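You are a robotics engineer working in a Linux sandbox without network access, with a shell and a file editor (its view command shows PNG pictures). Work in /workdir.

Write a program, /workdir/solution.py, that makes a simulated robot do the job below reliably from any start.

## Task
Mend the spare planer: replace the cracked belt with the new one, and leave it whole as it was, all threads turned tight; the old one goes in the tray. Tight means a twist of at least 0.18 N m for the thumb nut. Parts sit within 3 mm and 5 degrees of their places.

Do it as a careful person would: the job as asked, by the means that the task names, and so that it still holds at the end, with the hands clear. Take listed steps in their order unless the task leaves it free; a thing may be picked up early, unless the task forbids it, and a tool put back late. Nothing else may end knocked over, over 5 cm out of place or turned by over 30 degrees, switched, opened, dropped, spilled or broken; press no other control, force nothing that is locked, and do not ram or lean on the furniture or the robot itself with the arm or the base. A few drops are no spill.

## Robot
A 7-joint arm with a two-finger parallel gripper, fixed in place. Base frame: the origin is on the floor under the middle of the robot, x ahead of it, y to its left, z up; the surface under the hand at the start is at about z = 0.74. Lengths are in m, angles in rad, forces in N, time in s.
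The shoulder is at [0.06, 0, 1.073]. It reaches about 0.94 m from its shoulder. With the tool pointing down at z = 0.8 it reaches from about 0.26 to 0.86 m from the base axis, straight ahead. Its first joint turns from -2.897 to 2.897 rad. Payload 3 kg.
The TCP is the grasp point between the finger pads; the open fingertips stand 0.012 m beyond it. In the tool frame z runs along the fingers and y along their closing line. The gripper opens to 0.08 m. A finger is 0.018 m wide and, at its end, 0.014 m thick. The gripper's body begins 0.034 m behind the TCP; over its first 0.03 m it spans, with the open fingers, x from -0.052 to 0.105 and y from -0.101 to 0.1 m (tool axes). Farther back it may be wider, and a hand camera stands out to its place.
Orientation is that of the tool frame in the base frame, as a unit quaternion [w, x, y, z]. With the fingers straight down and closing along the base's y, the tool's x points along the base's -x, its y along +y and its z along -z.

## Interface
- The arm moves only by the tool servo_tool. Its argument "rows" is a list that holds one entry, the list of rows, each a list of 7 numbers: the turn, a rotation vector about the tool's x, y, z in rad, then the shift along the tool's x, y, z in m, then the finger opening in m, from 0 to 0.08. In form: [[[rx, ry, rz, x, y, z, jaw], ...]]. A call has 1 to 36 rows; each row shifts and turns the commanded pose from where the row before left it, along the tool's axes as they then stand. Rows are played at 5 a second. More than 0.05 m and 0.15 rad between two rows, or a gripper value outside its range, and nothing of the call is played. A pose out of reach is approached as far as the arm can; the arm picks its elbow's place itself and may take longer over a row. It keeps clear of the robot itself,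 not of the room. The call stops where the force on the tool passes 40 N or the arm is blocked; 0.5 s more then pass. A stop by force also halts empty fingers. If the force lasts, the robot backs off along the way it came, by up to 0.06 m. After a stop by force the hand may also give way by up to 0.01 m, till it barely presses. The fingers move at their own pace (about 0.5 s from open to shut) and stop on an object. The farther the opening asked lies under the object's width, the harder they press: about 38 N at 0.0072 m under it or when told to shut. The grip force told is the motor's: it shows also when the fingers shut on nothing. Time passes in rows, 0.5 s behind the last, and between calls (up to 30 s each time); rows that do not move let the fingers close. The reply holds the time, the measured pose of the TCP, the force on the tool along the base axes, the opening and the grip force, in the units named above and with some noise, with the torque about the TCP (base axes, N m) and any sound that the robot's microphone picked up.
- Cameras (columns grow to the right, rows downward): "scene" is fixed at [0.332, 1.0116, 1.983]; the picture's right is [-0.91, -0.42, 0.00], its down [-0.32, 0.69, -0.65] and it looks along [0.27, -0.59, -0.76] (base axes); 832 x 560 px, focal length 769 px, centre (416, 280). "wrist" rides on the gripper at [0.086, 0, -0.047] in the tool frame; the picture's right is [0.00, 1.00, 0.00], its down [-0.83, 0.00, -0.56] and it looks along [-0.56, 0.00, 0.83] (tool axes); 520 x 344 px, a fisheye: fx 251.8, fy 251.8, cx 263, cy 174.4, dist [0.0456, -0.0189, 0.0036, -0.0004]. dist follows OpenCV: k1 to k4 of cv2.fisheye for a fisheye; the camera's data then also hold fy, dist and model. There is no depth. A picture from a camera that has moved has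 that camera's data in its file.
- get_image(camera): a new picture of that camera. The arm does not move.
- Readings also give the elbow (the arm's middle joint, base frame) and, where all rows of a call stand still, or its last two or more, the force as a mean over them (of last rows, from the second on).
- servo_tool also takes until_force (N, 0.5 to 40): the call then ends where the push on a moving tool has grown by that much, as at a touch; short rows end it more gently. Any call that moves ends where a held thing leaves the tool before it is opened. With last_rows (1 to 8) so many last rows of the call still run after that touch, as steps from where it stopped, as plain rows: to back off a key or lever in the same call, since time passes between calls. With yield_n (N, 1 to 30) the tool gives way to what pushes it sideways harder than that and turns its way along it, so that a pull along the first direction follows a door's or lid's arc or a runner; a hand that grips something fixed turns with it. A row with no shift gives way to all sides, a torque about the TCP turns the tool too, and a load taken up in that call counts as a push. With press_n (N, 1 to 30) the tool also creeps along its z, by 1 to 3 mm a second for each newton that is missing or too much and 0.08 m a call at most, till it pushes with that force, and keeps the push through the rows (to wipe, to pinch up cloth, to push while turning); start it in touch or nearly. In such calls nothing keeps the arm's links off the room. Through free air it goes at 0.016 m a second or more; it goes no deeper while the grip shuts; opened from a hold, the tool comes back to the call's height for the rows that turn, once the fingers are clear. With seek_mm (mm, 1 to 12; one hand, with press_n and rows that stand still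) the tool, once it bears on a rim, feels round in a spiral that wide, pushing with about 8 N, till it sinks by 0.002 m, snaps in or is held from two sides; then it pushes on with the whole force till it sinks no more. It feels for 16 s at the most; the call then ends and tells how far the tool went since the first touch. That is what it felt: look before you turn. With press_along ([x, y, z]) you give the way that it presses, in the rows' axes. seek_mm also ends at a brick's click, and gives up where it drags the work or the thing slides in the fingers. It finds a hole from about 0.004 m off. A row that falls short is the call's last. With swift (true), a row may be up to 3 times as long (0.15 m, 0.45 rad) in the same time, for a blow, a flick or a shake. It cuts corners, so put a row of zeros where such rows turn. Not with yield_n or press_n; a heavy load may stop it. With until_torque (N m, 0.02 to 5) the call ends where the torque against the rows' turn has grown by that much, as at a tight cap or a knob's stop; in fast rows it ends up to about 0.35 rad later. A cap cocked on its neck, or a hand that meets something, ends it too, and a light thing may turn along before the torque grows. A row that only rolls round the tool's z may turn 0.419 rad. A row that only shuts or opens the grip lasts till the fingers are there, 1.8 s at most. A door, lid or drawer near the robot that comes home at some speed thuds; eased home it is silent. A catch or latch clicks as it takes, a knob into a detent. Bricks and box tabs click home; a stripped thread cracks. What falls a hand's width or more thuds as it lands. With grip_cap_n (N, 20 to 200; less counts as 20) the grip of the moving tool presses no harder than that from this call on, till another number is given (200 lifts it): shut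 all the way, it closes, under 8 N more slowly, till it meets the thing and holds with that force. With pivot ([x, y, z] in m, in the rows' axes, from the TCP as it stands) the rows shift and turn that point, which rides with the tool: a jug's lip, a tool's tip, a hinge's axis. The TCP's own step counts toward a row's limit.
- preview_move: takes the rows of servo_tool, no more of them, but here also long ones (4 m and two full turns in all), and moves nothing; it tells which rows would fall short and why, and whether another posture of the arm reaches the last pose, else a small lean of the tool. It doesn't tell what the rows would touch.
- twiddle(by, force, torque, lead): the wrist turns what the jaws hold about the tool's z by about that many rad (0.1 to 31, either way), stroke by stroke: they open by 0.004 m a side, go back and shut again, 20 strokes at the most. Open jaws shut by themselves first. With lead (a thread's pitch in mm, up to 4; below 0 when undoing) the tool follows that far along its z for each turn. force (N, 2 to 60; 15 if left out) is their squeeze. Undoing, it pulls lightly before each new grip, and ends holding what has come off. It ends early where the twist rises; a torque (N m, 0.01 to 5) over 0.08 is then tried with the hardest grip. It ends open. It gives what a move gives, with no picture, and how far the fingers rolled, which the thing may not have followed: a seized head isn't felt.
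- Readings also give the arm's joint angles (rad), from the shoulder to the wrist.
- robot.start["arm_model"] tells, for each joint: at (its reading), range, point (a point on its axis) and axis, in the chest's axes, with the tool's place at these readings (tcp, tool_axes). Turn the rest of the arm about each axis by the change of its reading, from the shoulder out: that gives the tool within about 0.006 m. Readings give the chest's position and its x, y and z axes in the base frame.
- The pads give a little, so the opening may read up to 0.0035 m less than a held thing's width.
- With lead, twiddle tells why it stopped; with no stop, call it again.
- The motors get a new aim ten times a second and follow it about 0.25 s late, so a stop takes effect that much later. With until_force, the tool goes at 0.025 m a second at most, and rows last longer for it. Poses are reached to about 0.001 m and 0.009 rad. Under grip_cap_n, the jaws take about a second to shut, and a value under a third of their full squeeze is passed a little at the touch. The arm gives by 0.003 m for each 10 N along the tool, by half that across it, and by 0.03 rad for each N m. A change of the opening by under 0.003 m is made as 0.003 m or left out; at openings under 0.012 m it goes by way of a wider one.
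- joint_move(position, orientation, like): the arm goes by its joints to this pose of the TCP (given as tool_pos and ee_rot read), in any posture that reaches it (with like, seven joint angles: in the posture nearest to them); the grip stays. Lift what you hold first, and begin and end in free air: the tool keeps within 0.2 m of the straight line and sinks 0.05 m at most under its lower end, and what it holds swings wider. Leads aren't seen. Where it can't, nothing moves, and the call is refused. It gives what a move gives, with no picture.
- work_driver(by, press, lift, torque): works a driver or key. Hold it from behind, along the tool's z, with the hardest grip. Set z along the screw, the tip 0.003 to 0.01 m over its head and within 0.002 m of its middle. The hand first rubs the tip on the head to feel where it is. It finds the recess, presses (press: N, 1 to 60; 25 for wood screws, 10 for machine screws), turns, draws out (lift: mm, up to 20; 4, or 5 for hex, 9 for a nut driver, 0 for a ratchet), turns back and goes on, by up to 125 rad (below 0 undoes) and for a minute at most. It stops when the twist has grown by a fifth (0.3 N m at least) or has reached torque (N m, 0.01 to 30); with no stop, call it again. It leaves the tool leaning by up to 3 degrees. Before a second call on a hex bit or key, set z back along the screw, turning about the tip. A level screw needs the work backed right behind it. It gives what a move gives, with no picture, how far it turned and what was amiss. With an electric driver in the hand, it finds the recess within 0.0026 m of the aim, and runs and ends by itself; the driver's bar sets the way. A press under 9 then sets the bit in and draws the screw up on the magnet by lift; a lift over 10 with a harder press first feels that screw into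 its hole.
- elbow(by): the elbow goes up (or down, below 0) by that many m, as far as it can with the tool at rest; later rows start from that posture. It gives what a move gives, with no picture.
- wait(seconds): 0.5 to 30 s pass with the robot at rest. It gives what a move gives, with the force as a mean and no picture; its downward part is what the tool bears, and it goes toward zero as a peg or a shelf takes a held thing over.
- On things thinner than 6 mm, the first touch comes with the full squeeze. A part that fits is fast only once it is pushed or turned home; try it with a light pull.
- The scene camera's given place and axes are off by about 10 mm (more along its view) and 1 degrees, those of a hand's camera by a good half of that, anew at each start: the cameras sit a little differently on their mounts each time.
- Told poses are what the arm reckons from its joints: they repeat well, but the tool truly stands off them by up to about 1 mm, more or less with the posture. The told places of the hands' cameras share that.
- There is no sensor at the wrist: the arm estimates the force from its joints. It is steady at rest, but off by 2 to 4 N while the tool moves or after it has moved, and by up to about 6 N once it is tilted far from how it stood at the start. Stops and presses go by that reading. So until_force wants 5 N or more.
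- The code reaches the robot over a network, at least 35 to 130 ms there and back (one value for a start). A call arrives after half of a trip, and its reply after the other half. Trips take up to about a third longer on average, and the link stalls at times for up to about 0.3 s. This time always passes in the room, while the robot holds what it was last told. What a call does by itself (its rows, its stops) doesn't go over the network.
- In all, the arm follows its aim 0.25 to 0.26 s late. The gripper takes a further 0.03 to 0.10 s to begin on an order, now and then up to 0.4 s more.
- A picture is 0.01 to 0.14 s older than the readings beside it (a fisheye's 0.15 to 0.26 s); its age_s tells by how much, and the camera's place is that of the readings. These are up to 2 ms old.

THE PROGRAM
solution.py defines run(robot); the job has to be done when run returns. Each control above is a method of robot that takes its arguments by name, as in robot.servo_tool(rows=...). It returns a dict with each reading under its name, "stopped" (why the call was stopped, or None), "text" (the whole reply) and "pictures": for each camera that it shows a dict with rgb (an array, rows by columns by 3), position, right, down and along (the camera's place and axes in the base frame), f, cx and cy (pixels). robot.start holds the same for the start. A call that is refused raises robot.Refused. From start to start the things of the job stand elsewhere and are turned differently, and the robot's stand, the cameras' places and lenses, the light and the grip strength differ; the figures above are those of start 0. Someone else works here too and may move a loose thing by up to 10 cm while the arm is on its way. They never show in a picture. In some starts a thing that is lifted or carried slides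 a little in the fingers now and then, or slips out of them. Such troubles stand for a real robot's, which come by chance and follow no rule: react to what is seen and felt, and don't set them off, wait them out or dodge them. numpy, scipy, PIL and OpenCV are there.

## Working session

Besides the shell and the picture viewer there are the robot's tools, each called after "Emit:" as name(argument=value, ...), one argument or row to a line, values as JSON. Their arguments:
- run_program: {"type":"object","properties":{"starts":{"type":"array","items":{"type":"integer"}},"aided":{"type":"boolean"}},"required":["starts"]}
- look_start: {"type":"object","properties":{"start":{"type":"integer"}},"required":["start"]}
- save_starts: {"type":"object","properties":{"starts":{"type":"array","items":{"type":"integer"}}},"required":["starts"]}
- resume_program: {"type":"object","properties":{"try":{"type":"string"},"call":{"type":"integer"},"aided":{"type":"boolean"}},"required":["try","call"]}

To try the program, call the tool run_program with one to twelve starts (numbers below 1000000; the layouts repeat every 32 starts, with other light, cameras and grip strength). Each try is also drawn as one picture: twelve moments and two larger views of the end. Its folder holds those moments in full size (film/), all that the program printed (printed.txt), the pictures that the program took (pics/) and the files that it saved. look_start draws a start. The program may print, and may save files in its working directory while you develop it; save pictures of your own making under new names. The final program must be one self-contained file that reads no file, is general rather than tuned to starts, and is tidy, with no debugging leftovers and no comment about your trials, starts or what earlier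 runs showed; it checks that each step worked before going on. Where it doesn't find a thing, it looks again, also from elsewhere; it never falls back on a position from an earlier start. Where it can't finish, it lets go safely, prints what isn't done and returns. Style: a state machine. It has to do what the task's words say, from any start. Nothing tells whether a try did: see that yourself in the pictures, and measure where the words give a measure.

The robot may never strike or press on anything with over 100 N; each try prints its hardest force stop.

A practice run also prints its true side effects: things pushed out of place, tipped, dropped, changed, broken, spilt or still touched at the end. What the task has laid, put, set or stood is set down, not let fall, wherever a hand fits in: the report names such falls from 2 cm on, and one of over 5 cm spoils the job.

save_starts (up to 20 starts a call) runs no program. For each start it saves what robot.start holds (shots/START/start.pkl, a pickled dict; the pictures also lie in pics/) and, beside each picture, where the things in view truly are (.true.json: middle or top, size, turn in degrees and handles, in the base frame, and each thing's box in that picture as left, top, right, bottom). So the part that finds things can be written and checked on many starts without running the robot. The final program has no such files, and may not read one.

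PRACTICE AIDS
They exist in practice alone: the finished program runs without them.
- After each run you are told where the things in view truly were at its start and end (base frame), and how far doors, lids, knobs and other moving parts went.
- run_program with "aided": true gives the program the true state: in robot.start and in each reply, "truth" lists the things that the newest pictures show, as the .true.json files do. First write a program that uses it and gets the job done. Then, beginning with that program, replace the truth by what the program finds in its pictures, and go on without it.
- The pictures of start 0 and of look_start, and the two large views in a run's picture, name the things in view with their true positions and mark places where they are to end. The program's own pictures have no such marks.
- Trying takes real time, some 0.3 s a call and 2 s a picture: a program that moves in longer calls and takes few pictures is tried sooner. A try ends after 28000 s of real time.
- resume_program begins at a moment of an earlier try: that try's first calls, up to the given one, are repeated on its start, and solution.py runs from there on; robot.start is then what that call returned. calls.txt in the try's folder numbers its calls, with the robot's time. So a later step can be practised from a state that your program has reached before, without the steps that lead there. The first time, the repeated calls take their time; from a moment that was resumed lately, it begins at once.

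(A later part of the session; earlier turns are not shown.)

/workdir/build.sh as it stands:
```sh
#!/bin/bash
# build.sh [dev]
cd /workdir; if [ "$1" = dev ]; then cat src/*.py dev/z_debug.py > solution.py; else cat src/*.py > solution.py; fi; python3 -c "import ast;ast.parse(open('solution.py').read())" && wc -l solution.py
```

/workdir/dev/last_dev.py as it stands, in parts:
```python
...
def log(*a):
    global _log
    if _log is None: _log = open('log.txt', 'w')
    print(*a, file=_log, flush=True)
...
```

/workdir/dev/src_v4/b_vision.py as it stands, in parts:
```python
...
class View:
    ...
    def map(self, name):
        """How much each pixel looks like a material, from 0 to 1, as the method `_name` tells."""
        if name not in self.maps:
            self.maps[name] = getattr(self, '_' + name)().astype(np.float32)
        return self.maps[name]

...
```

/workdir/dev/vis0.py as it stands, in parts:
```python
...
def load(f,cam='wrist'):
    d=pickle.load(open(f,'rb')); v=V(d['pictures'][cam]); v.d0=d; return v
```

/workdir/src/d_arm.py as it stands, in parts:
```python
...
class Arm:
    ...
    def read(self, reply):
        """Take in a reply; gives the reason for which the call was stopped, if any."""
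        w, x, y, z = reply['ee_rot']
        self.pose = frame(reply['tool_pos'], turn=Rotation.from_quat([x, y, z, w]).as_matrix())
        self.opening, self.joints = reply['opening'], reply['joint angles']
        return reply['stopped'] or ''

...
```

```bash
cd /workdir && for s in 62 65; do echo "#### $s"; grep -B14 -A3 "until_force': 8.*stopped" runs/036_start$s/log.txt | grep -v " pic " | cut -c1-210 | tail -22; done; echo "#### 68"; awk '/=== take_new_belt/{f=1} /=== take_cover/{f=0} f' runs/036_start68/log.txt | grep -E "^(=|>|!)" | cut -c1-190
```

```text
#### 62
  #236 servo 6  t=544.8 p=[0.5692, -0.2191, 0.8466] F=[0.1, 1.5, 1.6] w=0.0683 q3=-0.13 q7=1.26
  #239 servo 12  t=549.1 p=[0.5514, -0.2284, 0.8328] F=[0.2, 1.6, 0.1] w=0.0683 q3=0.07 q7=0.04
  #242 servo 11  t=553.3 p=[0.5556, -0.2471, 0.8326] F=[0.7, 2.2, -0.7] w=0.0683 q3=0.32 q7=-1.16
> search_round ('belt cover', 244, array([-168., -130.]), '[569.1 -235.3 740.0 yaw -2.7 tilt 0.2]', 0.93)
> locate ('belt cover', '[569.1 -235.3 740.0 yaw -2.7 tilt 0.0]', False, 'TRUTH off [-1  0  0] tilt 0 in cradle [-175 -115   12]')
> choose ('[566.2 -235.2 759.0 yaw -2.7 lean [ 0. -0.]]', 0.482, 5.657105692723112e-06)
  #246 servo 9  t=559.6 p=[0.5658, -0.2355, 0.8196] F=[-0.2, 0.9, -0.3] w=0.0683 q3=0.14 q7=-0.31
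> review ('belt cover', '[569.3 -235.5 740.0 yaw -2.7 tilt 0.0]', 0.93, 'TRUTH off [-1  0  0] tilt 0 in cradle [-175 -115   12]')
  #249 servo 4  t=562.4 p=[0.5666, -0.2353, 0.7867] F=[1.0, 2.1, -0.3] w=0.0683 q3=0.12 q7=-0.30
  #250 servo 7 {'until_force': 8} t=564.0 p=[0.5673, -0.2355, 0.7769] F=[-0.4, 1.6, 2.3] w=0.068 q3=0.11 q7=-0.28 stopped in row 5: the force on the tool changed by as much as was asked; the commanded pose now 
  #251 servo 1  t=564.9 p=[0.5673, -0.2357, 0.777] F=[-0.1, 0.9, 0.3] w=0.0683 q3=0.11 q7=-0.29
  #252 servo 3  t=566.1 p=[0.5659, -0.2355, 0.8048] F=[-0.4, 1.7, -0.3] w=0.0683 q3=0.13 q7=-0.30
  #253 servo 5  t=567.7 p=[0.5665, -0.2348, 0.8439] F=[0.0, 2.4, -1.8] w=0.0683 q3=0.14 q7=-0.32
#### 65
  #225 servo 27  t=510.3 p=[0.7474, 0.0128, 0.9814] F=[-3.5, 0.4, 1.7] w=0.0138 q3=-0.39 q7=1.22
  #228 servo 14  t=514.8 p=[0.7426, 0.0322, 0.9819] F=[-3.7, 0.7, 2.4] w=0.0138 q3=-0.12 q7=-0.25
  #231 servo 15  t=519.6 p=[0.7379, 0.0518, 0.9817] F=[-4.3, 0.6, 2.9] w=0.0138 q3=0.14 q7=-1.70
> review_drive ('[742.1 32.0 896.0 yaw 104.3 tilt 0.0]', 0.77)
> is_seated ('new belt', True, '[742.0 32.0 902.1 yaw 104.8 tilt 0.9]', '[742.1 32.0 901.0 yaw 104.3 tilt 0.0]')
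=== take_cover (call 233, cpu 28)
> choose ('[575.5 -98.8 759.0 yaw -0.1 lean [ 0. -0.]]', 0.45, 5.657341189588364e-06)
  #235 servo 17  t=524.9 p=[0.5758, -0.0982, 0.8193] F=[-2.4, -2.2, 1.3] w=0.0675 q3=-0.18 q7=-0.30
> review ('belt cover', '[578.8 -98.9 740.0 yaw -0.2 tilt 0.0]', 0.96, 'TRUTH off [0 0 0] tilt 0 in cradle [-167 -130   12]')
  #238 servo 4  t=527.4 p=[0.575, -0.0988, 0.787] F=[-3.5, 0.5, 1.7] w=0.0675 q3=-0.16 q7=-0.33
  #239 servo 8 {'until_force': 8} t=529.0 p=[0.5756, -0.099, 0.7774] F=[-2.2, 1.0, 2.9] w=0.0675 q3=-0.15 q7=-0.33 stopped in row 5: the force on the tool changed by as much as was asked; the commanded pose now
  #240 servo 1  t=529.8 p=[0.5756, -0.0989, 0.7775] F=[-2.6, 1.2, 2.2] w=0.0675 q3=-0.15 q7=-0.33
  #241 servo 3  t=530.9 p=[0.5757, -0.0986, 0.805] F=[-2.6, -0.1, 1.6] w=0.0675 q3=-0.17 q7=-0.31
  #242 servo 5  t=532.5 p=[0.5752, -0.0985, 0.8454] F=[-1.6, -0.2, 0.2] w=0.0675 q3=-0.20 q7=-0.28
#### 68
=== take_new_belt (call 147, cpu 12)
> choose ('[489.8 650.5 757.3 yaw -15.1 lean [-2.3 -8.7]]', 0.692, 1.0927735198042081)
> review ('new belt', '[511.9 623.5 740.0 yaw 30.0 tilt 0.0]', 0.96, 'TRUTH off [-1  0  0] tilt 0 in cradle [  8 196   6]')
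> search_round ('new belt', 174, array([-187.,  288.]), '[321.0 544.4 740.4 yaw 16.8 tilt 0.5]', 0.92)
> locate ('new belt', '[321.0 544.5 740.0 yaw 16.8 tilt 0.0]', False, 'TRUTH off [-1  1  0] tilt 0 in cradle [-183  276    6]')
> choose ('[334.0 563.8 754.5 yaw 12.5 lean [ 0. -0.]]', 0.55, 5.657105692723112e-06)
> review ('new belt', '[321.2 544.1 740.0 yaw 16.8 tilt 0.0]', 0.96, 'TRUTH off [-1  0  0] tilt 0 in cradle [-183  276    6]')
=== take_new_belt (call 184, cpu 19)
> search_round ('new belt', 202, array([-183.,  276.]), '[321.4 544.5 740.3 yaw 16.7 tilt 0.5]', 0.93)
> locate ('new belt', '[321.4 544.6 740.0 yaw 16.7 tilt 0.0]', False, 'TRUTH off [-1  0  0] tilt 0 in cradle [-182  276    6]')
> choose ('[334.3 563.9 754.5 yaw 12.5 lean [ 0. -0.]]', 0.551, 5.657105692723112e-06)
> review ('new belt', '[321.5 544.3 740.0 yaw 16.7 tilt 0.0]', 0.95, 'TRUTH off [ 0 -1  0] tilt 0 in cradle [-182  276    6]')
=== fit_new_belt (call 212, cpu 24)
> inspect ('new belt', 'tool on part', '[18.8 14.7 15.5 yaw 354.9 lean [0.4 4.5]]', 'part', '[642.0 478.8 938.1 yaw 149.9 tilt 4.7]', 0.76)
! put_on: the new belt has moved in the fingers
> choose ('[446.0 415.2 755.5 yaw 220.1 lean [ 2.9 -3.4]]', 0.478, '')
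> inspect ('new belt', 'tool on part', '[20.3 14.6 16.2 yaw 354.6 lean [0.7 8.1]]', 'part', '[449.1 439.4 777.3 yaw -134.4 tilt 3.6]', 0.86)
> choose ('[444.9 414.2 756.2 yaw 219.8 lean [ 5.3 -6.2]]', 0.466, '')
> clings ('new belt', False)
> review ('new belt', '[447.5 439.5 740.0 yaw -135.8 tilt 0.0]', 0.98, 'TRUTH off [-1  1  0] tilt 0 in cradle [-162  110    6]')
=== take_new_belt (call 231, cpu 25)
> choose ('[424.3 437.5 754.5 yaw 48.5 lean [ 0. -0.]]', 0.494, 5.65757667338389e-06)
> review ('new belt', '[448.3 439.2 740.0 yaw -135.8 tilt 0.0]', 0.87, 'TRUTH off [-1  0  0] tilt 0 in cradle [-162  110    6]')
=== fit_new_belt (call 241, cpu 25)
> inspect ('new belt', 'tool on part', '[17.7 -14.8 16.5 yaw -175.7 lean [-0.3  4.1]]', 'part', '[641.4 478.6 938.0 yaw 149.2 tilt 4.1]', 0.93)
! put_on: the new belt has moved in the fingers
> choose ('[425.9 436.7 756.5 yaw 49.5 lean [ 3.1 -2.7]]', 0.481, '')
> inspect ('new belt', 'tool on part', '[18.7 -14.7 17.3 yaw -174.7 lean [-0.5  6. ]]', 'part', '[448.8 439.1 778.6 yaw -136.1 tilt 1.8]', 1.0)
> choose ('[425.3 436.0 757.3 yaw 50.4 lean [ 4.6 -3.9]]', 0.475, '')
> clings ('new belt', False)
> review ('new belt', '[449.1 439.7 740.0 yaw -133.9 tilt 0.0]', 0.82, 'TRUTH off [-1  0  0] tilt 0 in cradle [-161  110    6]')
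=== take_new_belt (call 260, cpu 26)
> choose ('[425.9 437.0 754.5 yaw 50.4 lean [ 0. -0.]]', 0.495, 5.657341189588364e-06)
> review ('new belt', '[448.8 439.9 740.0 yaw -133.9 tilt 0.0]', 0.83, 'TRUTH off [-1  0  0] tilt 0 in cradle [-161  110    6]')
=== fit_new_belt (call 270, cpu 26)
> inspect ('new belt', 'tool on part', '[17.3 -14.8 14.8 yaw -175.6 lean [-0.1  1.2]]', 'part', '[642.3 478.2 939.9 yaw 148.7 tilt 1.0]', 0.95)
> put_on ('new belt', 1.4)
> clings ('new belt', False)
> review_drive ('[643.1 478.3 896.0 yaw 149.3 tilt 0.0]', 0.77)
> is_seated ('new belt', True, '[643.2 478.3 902.0 yaw 149.5 tilt 0.7]', '[643.1 478.3 901.0 yaw 149.3 tilt 0.0]')
```

```bash
cd /workdir && for s in 62 65; do echo "#### $s"; grep -A40 "until_force': 8.*stopped" runs/036_start$s/log.txt | grep -E "^> (review|locate|choose)|pic" | sed -E "s/\('(belt|thumb nut|cracked belt)', [^)]*\),? ?//g" | cut -c1-170 | tail -9; done; echo "#### 68"; sed -n '/=== take_new_belt (call 147/,/=== take_cover/p' runs/036_start68/log.txt | grep -v "^>" | sed -E "s/\('(belt cover|thumb nut|cracked belt)', [^)]*\),? ?//g" | cut -c1-150 | awk 'NR<12 || (NR>22 && NR<34) || NR>44' | head -90
```

```text
#### 62
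  #265 pic [('belt cover', [0.549, -0.297, 0.752], 180.0, 0), ]
  #268 pic [('belt cover', [0.549, -0.297, 0.752], 180.0, 0), ]
  #271 pic [('belt cover', [0.549, -0.297, 0.752], 180.0, 0), ]
  #274 pic [('belt cover', [0.549, -0.297, 0.752], 180.0, 0), ]
> locate ('belt cover', '[550.7 -297.6 740.0 yaw -0.1 tilt 0.0]', False, 'TRUTH off [-1 -1  0] tilt 0 in cradle [-194 -177   12]')
> choose ('[547.7 -297.6 759.0 yaw -0.1 lean [ 0. -0.]]', 0.495, 5.657105692723112e-06)
  #278 pic [('belt cover', [0.549, -0.297, 0.752], 180.0, 0), ]
> review ('belt cover', '[550.8 -297.4 740.0 yaw -0.3 tilt 0.0]', 0.85, 'TRUTH off [-1  0  0] tilt 0 in cradle [-194 -177   12]')
  #287 pic [('belt cover', [0.742, -0.119, 0.956], -75.0, 0), ]
#### 65
  #254 pic [('belt cover', [0.557, -0.152, 0.752], 177.0, 0), ]
  #257 pic [('belt cover', [0.557, -0.152, 0.752], 177.0, 0), ]
  #260 pic [('belt cover', [0.557, -0.152, 0.752], 177.0, 0), ]
  #263 pic [('belt cover', [0.557, -0.152, 0.752], 177.0, 0), ]
> locate ('belt cover', '[558.9 -152.8 740.0 yaw -3.1 tilt 0.0]', False, 'TRUTH off [-1 -1  0] tilt 0 in cradle [-186 -183   12]')
> choose ('[555.9 -152.7 759.0 yaw -3.1 lean [ 0. -0.]]', 0.444, 5.657105692723112e-06)
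  #267 pic [('belt cover', [0.557, -0.152, 0.752], 177.0, 0), ]
> review ('belt cover', '[559.2 -152.9 740.0 yaw -3.2 tilt 0.0]', 0.91, 'TRUTH off [-1 -1  0] tilt 0 in cradle [-186 -183   12]')
  #276 pic [('belt cover', [0.742, 0.031, 0.956], -76.0, 0), ]
#### 68
=== take_new_belt (call 147, cpu 12)
  #149 servo 30  t=380.3 p=[0.4903, 0.651, 0.8174] F=[1.0, -0.6, -1.0] w=0.08 q3=0.02 q7=1.39
  #151 pic [('belt', [0.51, 0.622, 0.746], -150.0, 0), ]
  #152 servo 4  t=382.9 p=[0.49, 0.6509, 0.7851] F=[-0.2, -0.8, 0.0] w=0.08 q3=0.02 q7=1.40
  #153 servo 7 {'until_force': 8} t=384.9 p=[0.4905, 0.6502, 0.7575] F=[0.1, -1.2, -0.2] w=0.08 q3=0.02 q7=1.40
  #154 servo 22 {'until_force': 14} t=394.5 p=[0.2878, 0.577, 0.7594] F=[-0.3, -0.9, -1.0] w=0.08 q3=-0.02 q7=1.73
  #155 servo 1  t=395.3 p=[0.2938, 0.5796, 0.7629] F=[0.5, -1.1, -1.2] w=0.08 q3=-0.02 q7=1.71
  #156 servo 7  t=397.3 p=[0.2936, 0.5796, 0.8229] F=[1.0, 0.3, -1.3] w=0.08 q3=0.00 q7=1.69
  #157 servo 8  t=399.5 p=[0.2676, 0.5558, 0.9411] F=[-0.6, -0.1, -0.1] w=0.08 q3=0.13 q7=1.42
  #159 pic [('belt', [0.319, 0.543, 0.746], -163.0, 0), ]
  #160 servo 12  t=403.8 p=[0.2902, 0.5128, 0.9396] F=[1.4, -0.1, -0.8] w=0.08 q3=0.28 q7=0.05
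  #179 servo 4  t=430.3 p=[0.3338, 0.5636, 0.7824] F=[0.3, -2.4, 0.4] w=0.015 q3=-0.05 q7=0.87
  #180 servo 7 {'until_force': 8} t=432.3 p=[0.3345, 0.5634, 0.7546] F=[-0.3, -0.6, 0.0] w=0.015 q3=-0.06 q7=0.85
  #181 servo 1 {'grip_cap_n': 20} t=434.0 p=[0.3341, 0.5635, 0.7544] F=[0.2, -0.7, 0.5] w=0.0022 q3=-0.06 q7=0.85
  #182 servo 1 {'grip_cap_n': 200} t=435.3 p=[0.3341, 0.5635, 0.7544] F=[0.2, -0.7, 0.5] w=0.0019 q3=-0.06 q7=0.85
  #183 servo 6  t=437.1 p=[0.334, 0.5632, 0.7741] F=[0.1, -1.5, -0.2] w=0.0 q3=-0.07 q7=0.85 stopped in row 6: the held thing left the tool; the comma
  #184 servo 5  t=438.7 p=[0.3343, 0.5634, 0.8144] F=[-1.1, -1.4, -1.0] w=0.0 q3=-0.07 q7=0.86
=== take_new_belt (call 184, cpu 19)
  #185 servo 8  t=440.9 p=[0.2787, 0.5503, 0.9404] F=[-0.3, -0.7, -1.1] w=0.0 q3=-0.13 q7=1.34
  #187 pic [('belt', [0.319, 0.544, 0.746], -163.0, 0), ]
  #188 servo 11  t=444.9 p=[0.3012, 0.5071, 0.941] F=[0.2, 0.5, 0.2] w=0.0 q3=0.03 q7=0.00
  #190 pic [('belt', [0.319, 0.544, 0.746], -163.0, 0), ]
  #208 servo 7 {'until_force': 8} t=473.2 p=[0.3348, 0.5638, 0.7548] F=[0.0, -1.2, -0.1] w=0.014 q3=-0.24 q7=0.69
  #209 servo 1 {'grip_cap_n': 20} t=475.4 p=[0.3348, 0.5639, 0.7546] F=[0.1, -1.0, -0.5] w=0.0022 q3=-0.24 q7=0.69
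  #210 servo 1 {'grip_cap_n': 200} t=476.2 p=[0.3348, 0.5639, 0.7546] F=[0.2, -1.1, -0.6] w=0.0019 q3=-0.24 q7=0.69
  #211 servo 6  t=478.0 p=[0.3346, 0.5634, 0.7738] F=[-0.4, -1.0, -0.8] w=0.0019 q3=-0.27 q7=0.69
  #212 servo 2  t=479.0 p=[0.3348, 0.5636, 0.7891] F=[-0.3, -0.6, -0.9] w=0.0019 q3=-0.28 q7=0.70
=== fit_new_belt (call 212, cpu 24)
  #213 servo 33  t=486.2 p=[0.6196, 0.4748, 0.9549] F=[-0.9, -2.5, 0.5] w=0.0019 q3=0.06 q7=-1.81
  #215 pic [('belt', [0.646, 0.477, 0.944], -31.0, 4), ]
! put_on: the new belt has moved in the fingers
  #216 servo 5  t=489.2 p=[0.62, 0.4746, 0.9953] F=[0.0, -0.9, -1.5] w=0.0019 q3=0.07 q7=-1.81
  #218 servo 17  t=493.5 p=[0.4465, 0.4151, 0.7951] F=[-0.3, -1.4, -0.8] w=0.0019 q3=0.18 q7=-2.83
  #220 pic [('belt', [0.452, 0.442, 0.783], 44.0, 2), ]
  #222 servo 1  t=495.8 p=[0.4457, 0.4141, 0.7957] F=[-0.6, 0.0, -1.5] w=0.0019 q3=0.14 q7=-2.77
  #223 servo 2  t=496.8 p=[0.4446, 0.4139, 0.7762] F=[-0.7, -1.0, -2.0] w=0.0019 q3=0.12 q7=-2.75
  #224 servo 6 {'until_force': 6} t=498.8 p=[0.4444, 0.4141, 0.7575] F=[-1.1, -1.7, 1.0] w=0.0019 q3=0.10 q7=-2.73 stopped in row 6: the force on the 
  #225 servo 1  t=499.8 p=[0.4447, 0.4143, 0.7576] F=[-0.8, -0.8, -1.4] w=0.0139 q3=0.12 q7=-2.75
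  #227 pic [('belt', [0.451, 0.441, 0.746], 44.0, 0), ]
  #228 servo 4  t=502.5 p=[0.4424, 0.4125, 0.778] F=[-0.8, -0.9, -0.7] w=0.0139 q3=0.14 q7=-2.75
  #229 servo 5  t=504.1 p=[0.4385, 0.409, 0.8166] F=[-0.6, -0.5, -0.5] w=0.0139 q3=0.20 q7=-2.78
  #231 pic [('belt', [0.451, 0.441, 0.746], 44.0, 0), ]
=== take_new_belt (call 231, cpu 25)
  #233 servo 26  t=511.5 p=[0.4238, 0.437, 0.8148] F=[-0.4, -2.0, -0.9] w=0.0139 q3=-0.36 q7=-0.21
  #235 pic [('belt', [0.451, 0.441, 0.746], 44.0, 0), ]
  #236 servo 4  t=514.1 p=[0.4253, 0.4374, 0.7825] F=[-0.7, -0.7, 0.6] w=0.0139 q3=-0.32 q7=-0.23
  #237 servo 8 {'until_force': 8} t=516.3 p=[0.4251, 0.4372, 0.7548] F=[0.3, -1.7, -0.3] w=0.0139 q3=-0.28 q7=-0.25
  #238 servo 1 {'grip_cap_n': 20} t=518.1 p=[0.4257, 0.4371, 0.7551] F=[0.5, -1.6, 0.6] w=0.0022 q3=-0.28 q7=-0.25
  #239 servo 1 {'grip_cap_n': 200} t=519.4 p=[0.4257, 0.4371, 0.755] F=[0.6, -1.6, 0.6] w=0.0019 q3=-0.28 q7=-0.25
  #240 servo 6  t=521.2 p=[0.4255, 0.437, 0.7745] F=[0.9, -0.5, 0.1] w=0.0019 q3=-0.30 q7=-0.24
  #241 servo 2  t=522.2 p=[0.4256, 0.4369, 0.7896] F=[-0.3, -1.0, -0.1] w=0.0019 q3=-0.31 q7=-0.22
=== fit_new_belt (call 241, cpu 25)
  #242 servo 18  t=526.4 p=[0.635, 0.4997, 0.9553] F=[-0.1, -2.3, -0.6] w=0.0019 q3=-0.57 q7=0.98
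  #244 pic [('belt', [0.645, 0.477, 0.945], -31.0, 3), ]
! put_on: the new belt has moved in the fingers
  #245 servo 5  t=529.3 p=[0.6354, 0.4995, 0.9957] F=[-0.6, -0.7, -0.1] w=0.0019 q3=-0.58 q7=1.00
  #247 servo 17  t=533.6 p=[0.426, 0.437, 0.7966] F=[-1.0, -0.4, -0.5] w=0.0019 q3=-0.30 q7=-0.26
  #249 pic [('belt', [0.451, 0.442, 0.787], 45.0, 1), ]
  #251 servo 1  t=535.9 p=[0.4244, 0.4358, 0.7973] F=[-0.3, 0.0, -0.2] w=0.0019 q3=-0.29 q7=-0.28
  #252 servo 3  t=537.1 p=[0.425, 0.4366, 0.7775] F=[1.0, -1.2, -1.3] w=0.0019 q3=-0.26 q7=-0.30
  #253 servo 6 {'until_force': 6} t=539.2 p=[0.4253, 0.436, 0.7578] F=[-0.9, -1.0, -0.5] w=0.0019 q3=-0.24 q7=-0.34 stopped in row 6: the force on the
  #254 servo 1  t=540.2 p=[0.4252, 0.436, 0.7577] F=[-1.0, -1.2, -1.1] w=0.0139 q3=-0.24 q7=-0.34
  #256 pic [('belt', [0.452, 0.442, 0.746], 46.0, 0), ]
  #257 servo 4  t=542.8 p=[0.4241, 0.4344, 0.778] F=[0.4, -0.9, -1.7] w=0.0139 q3=-0.27 q7=-0.32
  #258 servo 5  t=544.4 p=[0.421, 0.4316, 0.818] F=[0.0, -0.6, -0.8] w=0.0139 q3=-0.33 q7=-0.27
  #260 pic [('belt', [0.452, 0.442, 0.746], 46.0, 0), ]
=== take_new_belt (call 260, cpu 26)
  #262 servo 2  t=546.9 p=[0.4256, 0.4373, 0.8144] F=[-0.4, -0.8, -0.7] w=0.0139 q3=-0.35 q7=-0.24
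  #264 pic [('belt', [0.452, 0.442, 0.746], 46.0, 0), ]
  #265 servo 4  t=549.6 p=[0.4262, 0.4369, 0.7818] F=[0.2, -1.1, 0.0] w=0.0139 q3=-0.30 q7=-0.26
  #266 servo 7 {'until_force': 8} t=551.6 p=[0.426, 0.4367, 0.7545] F=[-0.6, -0.9, 0.3] w=0.0139 q3=-0.27 q7=-0.28
  #267 servo 1 {'grip_cap_n': 20} t=552.6 p=[0.426, 0.4366, 0.7546] F=[-0.7, -0.8, 0.3] w=0.0019 q3=-0.27 q7=-0.28
  #268 servo 1 {'grip_cap_n': 200} t=553.5 p=[0.426, 0.4366, 0.7545] F=[-0.6, -0.8, 0.4] w=0.0019 q3=-0.27 q7=-0.28
  #269 servo 6  t=555.3 p=[0.4262, 0.4369, 0.7745] F=[-0.3, -1.4, 0.2] w=0.0019 q3=-0.31 q7=-0.28
  #270 servo 2  t=556.3 p=[0.4263, 0.4372, 0.7895] F=[-0.2, -1.5, -1.0] w=0.0019 q3=-0.33 q7=-0.27
=== fit_new_belt (call 270, cpu 26)
  #271 servo 18  t=560.5 p=[0.6355, 0.4999, 0.9552] F=[-0.8, -0.8, 0.3] w=0.0019 q3=-0.57 q7=0.98
  #273 pic [('belt', [0.646, 0.476, 0.947], -31.0, 0), ]
  #274 servo 4  t=563.2 p=[0.6355, 0.5, 0.9358] F=[0.2, 1.3, -1.1] w=0.0019 q3=-0.57 q7=0.99
  #275 servo 11 {'until_force': 6} t=566.0 p=[0.6361, 0.4994, 0.9167] F=[-1.2, -0.6, 2.7] w=0.0019 q3=-0.59 q7=0.97
  #276 servo 1  t=567.0 p=[0.636, 0.4996, 0.915] F=[-0.3, 0.2, 0.2] w=0.0139 q3=-0.59 q7=0.97
  #278 pic [('belt', [0.647, 0.476, 0.907], -31.0, 0), ]
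  #279 servo 4  t=569.6 p=[0.6359, 0.4994, 0.935] F=[-1.1, -1.0, -0.5] w=0.0139 q3=-0.59 q7=0.98
  #280 servo 4  t=571.0 p=[0.6352, 0.4999, 0.975] F=[-0.7, 0.9, 0.5] w=0.0139 q3=-0.60 q7=0.99
  #281 servo 4  t=572.4 p=[0.66, 0.4684, 0.9812] F=[-1.0, -0.6, 0.0] w=0.0139 q3=-0.60 q7=1.00
  #283 pic [('belt', [0.647, 0.476, 0.907], -31.0, 0), ]
  #284 servo 14  t=577.0 p=[0.643, 0.4783, 0.9807] F=[0.8, -0.6, -1.1] w=0.0139 q3=-0.35 q7=-0.47
  #286 pic [('belt', [0.647, 0.476, 0.907], -31.0, 0), ]
  #287 servo 14  t=581.6 p=[0.6263, 0.4885, 0.9804] F=[1.0, 0.6, -0.1] w=0.0139 q3=-0.13 q7=-1.93
  #289 pic [('belt', [0.647, 0.476, 0.907], -31.0, 0), ]
```

```bash
cd /workdir && grep -h "inspect ('new belt'" runs/03[1-6]*/log.txt | sed -E "s/.*lean \[ *([-0-9.]+) +([-0-9.]+) *\]\]', 'part', '\[[-0-9.]+ [-0-9.]+ ([0-9.]+).*/\3 \2/" | awk '$1>900{print $2}' | sort -n | tr '\n' ' '; echo; grep -l "new belt has moved" runs/03[1-6]*/log.txt
```

```text
-1.3 -1.3 -1.2 -1.1 -1. -1. -0.9 -0.9 -0.7 -0.6 -0.6 -0.4 -0.4 -0.4 -0.2 -0.2 -0.1 0.1 0.1 0.3 0.3 0.4 0.4 0.5 0.6 0.7 0.8 0.8 0.8 0.9 0.9 1. 1.1 1.1 1.2 1.2 1.3 1.4 1.5 1.5 1.5 1.5 1.8 1.9 1.9 2.1 2.8 3.2 4.1 4.5 4.8 5.8 5.9 
runs/031_start15/log.txt
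runs/032_start38/log.txt
runs/033_start54/log.txt
runs/033_start56/log.txt
runs/036_start68/log.txt
```

Emit:
run_program(
  starts=[66,56],
  aided=true,
)

```text
start 66: the program ran to its end; ended at 863 s after 320 calls; force stops 0; side effects: none; picture: runs/040_start66/film.png
truly, at the start (base frame, m): belt middle [0.393, 0.8, 0.746], turned -90.0 degrees; belt cover middle [0.505, 0.547, 0.908], turned -31.0 degrees; thumb nut middle [0.502, 0.548, 0.928], turned -45.0 degrees; service scrap top [0.727, 0.359, 0.744], turned -43.0 degrees; spare planer middle [0.549, 0.571, 0.846], turned -45.0 degrees
truly, at the end (base frame, m): belt cover middle [0.506, 0.547, 0.908], turned -30.0 degrees; thumb nut middle [0.503, 0.548, 0.928], turned 165.0 degrees; cracked belt middle [0.741, 0.348, 0.75], turned 48.0 degrees; service scrap top [0.727, 0.359, 0.744], turned -43.0 degrees; spare planer middle [0.55, 0.571, 0.846], turned -44.0 degrees
Trouble in "take the new belt": the part has slipped out of the fingers
Trouble in "put the new belt on the pulleys": the new belt has moved in the fingers
The planer has its new belt.

start 56: the program ran to its end; ended at 981 s after 417 calls; force stops 0; side effects: none; picture: runs/040_start56/film.png
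truly, at the start (base frame, m): belt middle [0.394, 0.661, 0.746], turned 38.0 degrees; belt cover middle [0.576, 0.476, 0.908], turned -31.0 degrees; thumb nut middle [0.573, 0.478, 0.928], turned -45.0 degrees; service scrap top [0.798, 0.288, 0.744], turned -43.0 degrees
truly, at the end (base frame, m): belt cover middle [0.576, 0.475, 0.908], turned -31.0 degrees; thumb nut middle [0.573, 0.476, 0.928], turned -65.0 degrees; cracked belt middle [0.806, 0.269, 0.75], turned 48.0 degrees; service scrap top [0.798, 0.288, 0.744], turned -43.0 degrees; spare planer middle [0.62, 0.499, 0.846], turned -45.0 degrees
Trouble in "put the thumb nut on its stud": the part has slipped out of the fingers
Trouble in "put the thumb nut on its stud": the part has slipped out of the fingers
The planer has its new belt.
```

```bash
cd /workdir && cat drop.sh dev/z_drop.py && ./drop.sh 2 0.45
```

```text
#!/bin/bash
# drop.sh salt chance : dev build with injected drops
cd /workdir; ./build.sh dev; (echo "SALT, CHANCE = $1, $2"; cat dev/z_drop.py) >> solution.py


# ======== dev: let parts fall at random moments of the job
import random
_follow = Arm.follow
_job = []
def _dropping(self, way, **options):
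    job = _job[0]
    if job.held is not None and job.fuse is not None and self.least_opening is not None and not options:
        while job.fuse < len(way) - 1 and way[job.fuse][2, 3] < TABLE_Z + 0.13: job.fuse += 1
        if job.fuse >= len(way) - 1:
            job.fuse = max(0, job.fuse - len(way))
        else:
            k, job.fuse = job.fuse, None
            while k > 33:
                _follow(self, way[:20]); way = way[20:]; k -= 20
            rows = self.rows(way[:k + 2])
            for r in rows[k:]: r[6] = min(.08, self.opening + .008)
            self.least_opening = None; self.jaw = rows[-1][6]
            rep = self.robot.servo_tool(rows=[rows]); self.aim = way[k + 1]; self.settle(rep)
            log('! DROP', job.held.name, 'at', (place(inverse(job.cradle), (way[k] @ job.held.grip)[:3, 3]) * 1e3).round())
            print('injected drop:', job.held.name)
            raise Slipped('dropped')
    return _follow(self, way, **options)
Arm.follow = _dropping
_init = Job.__init__
def _new(self, robot):
    _init(self, robot); self.fuse = None; self.phases = set(); _job.append(self)
    self.rng = random.Random(repr((SALT, robot.start['tool_pos'], robot.start['pictures']['scene']['rgb'][::50, ::50].tolist())))
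Job.__init__ = _new
_shut = Bench.shut_on
def _shut_on(self, part, hold):
    phase = (part.name, self.new_belt.fitted)
    if phase not in self.phases:
        self.phases.add(phase)
        self.fuse = self.rng.randrange(4, 32) if self.rng.random() < CHANCE else None
    else:
        self.fuse = None
    _shut(self, part, hold)
Bench.shut_on = _shut_on
2087 solution.py
```

Emit:
run_program(
  starts=[4,14,16,17,0,10,13,2],
  aided=true,
)

```text
start 4: the program ran to its end; ended at 909 s after 359 calls; force stops 0; side effects: none; picture: runs/041_start4/film.png
truly, at the start (base frame, m): belt middle [0.51, 0.622, 0.746], turned -150.0 degrees; belt cover middle [0.646, 0.476, 0.908], turned -31.0 degrees; thumb nut middle [0.644, 0.478, 0.928], turned -45.0 degrees; service scrap top [0.868, 0.288, 0.744], turned -43.0 degrees
truly, at the end (base frame, m): belt cover middle [0.646, 0.475, 0.908], turned -31.0 degrees; thumb nut middle [0.644, 0.477, 0.928], turned 37.0 degrees; cracked belt middle [0.851, 0.275, 0.75], turned 92.0 degrees; service scrap top [0.858, 0.286, 0.744], turned -44.0 degrees; spare planer middle [0.69, 0.499, 0.846], turned -45.0 degrees
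injected drop: thumb nut
Trouble in "lay the thumb nut aside": dropped
injected drop: new belt
Trouble in "put the new belt on the pulleys": dropped
The planer has its new belt.

start 14: the program ran to its end; ended at 1022 s after 449 calls; force stops 0; side effects: none; picture: runs/041_start14/film.png
truly, at the start (base frame, m): belt middle [0.793, 0.273, 0.746], turned 125.0 degrees; belt cover middle [0.744, -0.02, 0.908], turned -76.0 degrees; thumb nut middle [0.743, -0.017, 0.928], turned -90.0 degrees; service scrap top [0.768, -0.31, 0.744], turned -88.0 degrees
truly, at the end (base frame, m): belt cover middle [0.745, -0.02, 0.908], turned -76.0 degrees; thumb nut middle [0.744, -0.016, 0.928], turned -148.0 degrees; cracked belt middle [0.793, -0.321, 0.75], turned -27.0 degrees; service scrap top [0.768, -0.31, 0.744], turned -88.0 degrees; spare planer middle [0.793, -0.034, 0.846], turned -90.0 degrees
injected drop: thumb nut
Trouble in "lay the thumb nut aside": dropped
injected drop: cracked belt
Trouble in "lay the cracked belt in the tray": dropped
injected drop: new belt
Trouble in "put the new belt on the pulleys": dropped
Trouble in "take the thumb nut": the part has slipped out of the fingers
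Trouble in "put the thumb nut on its stud": the part has slipped out of the fingers
The planer has its new belt.

start 16: the program ran to its end; ended at 915 s after 356 calls; force stops 0; side effects: none; picture: runs/041_start16/film.png
truly, at the start (base frame, m): belt middle [0.748, 0.352, 0.746], turned 161.0 degrees; belt cover middle [0.794, -0.02, 0.908], turned -76.0 degrees; thumb nut middle [0.793, -0.017, 0.928], turned -90.0 degrees; service scrap top [0.818, -0.31, 0.744], turned -88.0 degrees
truly, at the end (base frame, m): belt cover middle [0.793, -0.021, 0.908], turned -75.0 degrees; thumb nut middle [0.792, -0.018, 0.928], turned 162.0 degrees; cracked belt middle [0.799, -0.312, 0.75], turned -29.0 degrees; service scrap top [0.818, -0.31, 0.744], turned -88.0 degrees; spare planer middle [0.842, -0.036, 0.846], turned -90.0 degrees
injected drop: cracked belt
Trouble in "lay the cracked belt in the tray": dropped
injected drop: thumb nut
Trouble in "put the thumb nut on its stud": dropped
The planer has its new belt.

start 17: the program ran to its end; ended at 843 s after 294 calls; force stops 0; side effects: none; picture: runs/041_start17/film.png
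truly, at the start (base frame, m): belt middle [0.818, 0.107, 0.746], turned -68.0 degrees; belt cover middle [0.694, -0.12, 0.908], turned -76.0 degrees; thumb nut middle [0.693, -0.117, 0.928], turned -90.0 degrees; service scrap top [0.718, -0.41, 0.744], turned -88.0 degrees
truly, at the end (base frame, m): belt cover middle [0.694, -0.122, 0.908], turned -76.0 degrees; thumb nut middle [0.693, -0.118, 0.928], turned -87.0 degrees; cracked belt middle [0.72, -0.429, 0.75], turned 3.0 degrees; service scrap top [0.718, -0.41, 0.744], turned -88.0 degrees; spare planer middle [0.742, -0.136, 0.846], turned -90.0 degrees
Trouble in "lay the thumb nut aside": the part has slipped out of the fingers
The planer has its new belt.

start 0: the program ran to its end; ended at 886 s after 358 calls; force stops 0; side effects: none; picture: runs/041_start0/film.png
truly, at the start (base frame, m): belt middle [0.705, 0.337, 0.746], turned 142.0 degrees; belt cover middle [0.694, 0.03, 0.908], turned -76.0 degrees; thumb nut middle [0.693, 0.033, 0.928], turned -90.0 degrees; service scrap top [0.718, -0.26, 0.744], turned -88.0 degrees
truly, at the end (base frame, m): belt cover middle [0.693, 0.03, 0.908], turned -76.0 degrees; thumb nut middle [0.692, 0.033, 0.928], turned -179.0 degrees; cracked belt middle [0.721, -0.279, 0.75], turned 3.0 degrees; service scrap top [0.718, -0.26, 0.744], turned -88.0 degrees; spare planer middle [0.741, 0.016, 0.846], turned -90.0 degrees
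injected drop: belt cover
Trouble in "lay the belt cover aside": dropped
injected drop: new belt
Trouble in "put the new belt on the pulleys": dropped
injected drop: thumb nut
Trouble in "put the thumb nut on its stud": dropped
The planer has its new belt.

start 10: the program ran to its end; ended at 1261 s after 579 calls; force stops 0; side effects: none; picture: runs/041_start10/film.png
truly, at the start (base frame, m): belt middle [0.813, 0.198, 0.746], turned -45.0 degrees; belt cover middle [0.744, -0.02, 0.908], turned -76.0 degrees; thumb nut middle [0.743, -0.017, 0.928], turned -90.0 degrees; service scrap top [0.768, -0.31, 0.744], turned -88.0 degrees
truly, at the end (base frame, m): belt cover middle [0.744, -0.021, 0.908], turned -75.0 degrees; thumb nut middle [0.744, -0.018, 0.928], turned -42.0 degrees; cracked belt middle [0.772, -0.331, 0.75], turned 1.0 degrees; service scrap top [0.768, -0.31, 0.744], turned -88.0 degrees; spare planer middle [0.793, -0.035, 0.846], turned -90.0 degrees
Trouble in "lay the thumb nut aside": the part has slipped out of the fingers
injected drop: new belt
Trouble in "put the new belt on the pulleys": dropped
Trouble in "put the new belt on the pulleys": the new belt has moved in the fingers
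injected drop: belt cover
Trouble in "put the belt cover back": dropped
Trouble in "put the thumb nut on its stud": the part has slipped out of the fingers
Trouble in "take the thumb nut": the part has slipped out of the fingers
The planer has its new belt.

start 13: the program ran to its end; ended at 880 s after 328 calls; force stops 0; side effects: none; picture: runs/041_start13/film.png
truly, at the start (base frame, m): belt middle [0.659, 0.175, 0.746], turned 46.0 degrees; belt cover middle [0.744, -0.12, 0.908], turned -76.0 degrees; thumb nut middle [0.743, -0.117, 0.928], turned -90.0 degrees; service scrap top [0.768, -0.41, 0.744], turned -88.0 degrees
truly, at the end (base frame, m): belt cover middle [0.745, -0.118, 0.908], turned -75.0 degrees; thumb nut middle [0.743, -0.115, 0.928], turned -46.0 degrees; cracked belt middle [0.747, -0.409, 0.75], turned 136.0 degrees; service scrap top [0.768, -0.41, 0.744], turned -88.0 degrees; spare planer middle [0.793, -0.133, 0.846], turned -89.0 degrees
injected drop: cracked belt
Trouble in "take off the cracked belt": dropped
injected drop: new belt
Trouble in "put the new belt on the pulleys": dropped
injected drop: thumb nut
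Trouble in "put the thumb nut on its stud": dropped
The planer has its new belt.

start 2: the program ran to its end; ended at 1076 s after 457 calls; force stops 0; side effects: none; picture: runs/041_start2/film.png
truly, at the start (base frame, m): belt middle [0.393, 0.8, 0.746], turned -90.0 degrees; belt cover middle [0.505, 0.547, 0.908], turned -31.0 degrees; thumb nut middle [0.502, 0.548, 0.928], turned -45.0 degrees; service scrap top [0.727, 0.359, 0.744], turned -43.0 degrees
truly, at the end (base frame, m): belt cover middle [0.505, 0.547, 0.908], turned -30.0 degrees; thumb nut middle [0.503, 0.548, 0.928], turned -118.0 degrees; cracked belt middle [0.736, 0.339, 0.75], turned 46.0 degrees; service scrap top [0.727, 0.359, 0.744], turned -43.0 degrees; spare planer middle [0.55, 0.571, 0.846], turned -44.0 degrees
injected drop: belt cover
Trouble in "take off the belt cover": dropped
Trouble in "lay the belt cover aside": the part has slipped out of the fingers
injected drop: new belt
Trouble in "put the new belt on the pulleys": dropped
Trouble in "put the new belt on the pulleys": the new belt has moved in the fingers
injected drop: thumb nut
Trouble in "put the thumb nut on its stud": dropped
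The planer has its new belt.
```

```bash
cd /workdir; ./build.sh; for r in runs/041_*; do echo $r guarded: $(grep -c "until_force': 20" $r/log.txt) stopped: $(grep "until_force': 20" $r/log.txt | grep -c stopped); done; sed -i 's/03\[1-6\]\*/041*/; s/+glob.glob([^)]*)//' dev/t_bend.py; python3 dev/t_bend.py | awk '$6>0.45'; sed -n '/=== scrap_old_belt/,/=== take_new_belt/p' runs/041_start4/log.txt | sed -E "s/\('(belt|belt cover|thumb nut)', [^)]*\),? ?//g" | cut -c1-200; grep find_tray runs/041_start4/log.txt
```

```text
2004 solution.py
runs/041_start0 guarded: 15 stopped: 0
runs/041_start10 guarded: 16 stopped: 0
runs/041_start13 guarded: 0 stopped: 0
runs/041_start14 guarded: 23 stopped: 1
runs/041_start16 guarded: 15 stopped: 0
runs/041_start17 guarded: 11 stopped: 0
runs/041_start2 guarded: 10 stopped: 0
runs/041_start4 guarded: 10 stopped: 0
041_start0 take_nut lean 25 bend 0.49 cost '' q3max 0.6 []
041_start0 take_nut lean 24 bend 0.47 cost '' q3max 0.7 []
041_start14 take_nut lean 49 bend 0.70 cost 5.84 q3max 0.2 []
041_start14 take_nut lean 30 bend 0.53 cost '' q3max 1.4 []
041_start17 take_nut lean 30 bend 0.54 cost '' q3max 0.7 []
041_start17 take_nut lean 27 bend 0.46 cost '' q3max 0.7 []
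041_start2 take_nut lean 49 bend 0.77 cost 7.28 q3max 0.3 []
041_start2 take_nut lean 49 bend 0.97 cost '' q3max 0.6 []
041_start2 take_nut lean 49 bend 0.96 cost '' q3max 0.6 []
=== scrap_old_belt (call 131, cpu 20)
> choose ('[838.0 255.4 759.7 yaw 96.1 lean [ 3.3 -9.4]]', 0.707, '')
  #133 servo 36  t=404.4 p=[0.799, 0.2154, 0.8057] F=[-0.9, -1.1, -1.1] w=0.002 q3=0.39 q7=-1.15
  #134 servo 4  t=405.7 p=[0.8376, 0.2555, 0.7994] F=[-0.5, -0.7, -0.7] w=0.002 q3=0.38 q7=-1.20
  #136 pic [('cracked belt', [0.853, 0.276, 0.796], 92.0, 10)]
> inspect ('cracked belt', 'tool on part', '[18.5 -14.7 14.5 yaw -175.3 lean [-0.1  0.8]]', 'part', '[853.8 274.7 788.8 yaw -88.4 tilt 10.1]', 1.0)
> choose ('[838.0 254.9 759.8 yaw 96.6 lean [ 4.1 -9.4]]', 0.707, '')
  #138 servo 1  t=407.9 p=[0.8379, 0.255, 0.7997] F=[-1.0, -1.1, -0.7] w=0.002 q3=0.39 q7=-1.22
  #139 servo 2  t=408.8 p=[0.8382, 0.2542, 0.7801] F=[-0.7, -1.0, -1.2] w=0.002 q3=0.38 q7=-1.23
  #140 servo 6 {'until_force': 6} t=410.6 p=[0.8378, 0.256, 0.7592] F=[-0.2, -1.4, 0.0] w=0.002 q3=0.38 q7=-1.23
  #141 servo 1  t=411.3 p=[0.8388, 0.2552, 0.7599] F=[1.2, -1.8, 2.1] w=0.0136 q3=0.38 q7=-1.23
  #143 pic [('cracked belt', [0.851, 0.276, 0.75], 91.0, 0)]
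> clings ('cracked belt', True)
  #144 servo 1 {'grip_cap_n': 20} t=414.1 p=[0.8382, 0.2552, 0.7589] F=[0.2, -0.7, -0.4] w=0.002 q3=0.38 q7=-1.24
  #145 servo 1  t=415.1 p=[0.8383, 0.2552, 0.7599] F=[1.1, -0.5, 1.1] w=0.0139 q3=0.38 q7=-1.24
  #147 pic [('cracked belt', [0.85, 0.276, 0.75], 92.0, 0)]
> clings ('cracked belt', True)
  #148 servo 1 {'grip_cap_n': 20} t=417.9 p=[0.8377, 0.2553, 0.7592] F=[0.2, -0.4, -1.1] w=0.002 q3=0.38 q7=-1.24
  #149 servo 1  t=418.7 p=[0.8379, 0.2551, 0.7597] F=[-1.1, -0.9, 0.4] w=0.0143 q3=0.37 q7=-1.23
  #151 pic [('cracked belt', [0.851, 0.275, 0.75], 92.0, 0)]
> clings ('cracked belt', False)
  #152 servo 5  t=421.3 p=[0.835, 0.2539, 0.7783] F=[-0.2, -1.3, -0.1] w=0.0143 q3=0.38 q7=-1.22
  #153 servo 4  t=422.7 p=[0.8283, 0.2512, 0.8179] F=[0.4, -0.1, -0.7] w=0.0143 q3=0.39 q7=-1.20
  #155 pic [('cracked belt', [0.851, 0.275, 0.75], 92.0, 0)]
> review ('cracked belt', '[849.6 273.1 744.0 yaw -88.4 tilt 0.0]', 1.0, 'TRUTH off [-1  1  0] tilt 0 in cradle [   2 -291   10]')
  #156 servo 13  t=427.0 p=[0.7994, 0.2654, 0.9897] F=[-1.4, -0.6, 0.6] w=0.0143 q3=0.21 q7=0.06
  #158 pic [('cracked belt', [0.851, 0.275, 0.75], 92.0, 0)]
> find_tray [856.4 286.9 740.0 yaw 45.8 tilt 0.0]
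=== take_new_belt (call 158, cpu 21)
> find_tray [866.9 288.9 740.0 yaw 46.8 tilt 0.0]
> find_tray [866.9 288.9 740.0 yaw 46.9 tilt 0.0]
> find_tray [856.4 286.9 740.0 yaw 45.8 tilt 0.0]
```

```bash
cd /workdir && python3 - <<'EOF'
import pickle,cv2,numpy as np
ims=[]
for n in (136,143,151,155):
    d=pickle.load(open(f'runs/041_start4/view_{n:04d}.pkl','rb'))
    im=cv2.imdecode(d[0]['rgb'],1)[:,:,::-1]; ims.append(im)
    t=d[4]; print(n,{k:(v.get('centre'),v.get('top')) for k,v in t.items() if 'tray' in k or 'scrap' in k})
cv2.imwrite('v/tray4.png',np.vstack([np.hstack(ims[:2]),np.hstack(ims[2:])]))
EOF
grep -h "find_tray" runs/0{32,33,36,41}*/log.txt >/dev/null; for r in runs/0{32,33,36,40,41}*; do python3 - $r <<'EOF'
import re,sys,numpy as np
v=[list(map(float,m)) for m in re.findall(r"find_tray \[(\S+) (\S+) ",open(sys.argv[1]+'/log.txt').read())]
d=np.linalg.norm(np.subtract(v[-1],v[0]))
if d>2.5: print(sys.argv[1],round(d,1),v[0])
EOF
done
```

```text
136 {'tray': ([0.868, 0.288, 0.755], None)}
143 {'service scrap': (None, [0.863, 0.287, 0.744]), 'tray': ([0.863, 0.287, 0.755], None)}
151 {'service scrap': (None, [0.858, 0.286, 0.744]), 'tray': ([0.858, 0.286, 0.755], None)}
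155 {'service scrap': (None, [0.858, 0.286, 0.744]), 'tray': ([0.858, 0.286, 0.755], None)}
runs/036_start60 3.6 [817.3, -410.0]
runs/036_start68 8.0 [866.4, 288.9]
runs/036_start70 3.6 [818.4, -305.9]
runs/041_start4 10.7 [866.9, 288.9]
```

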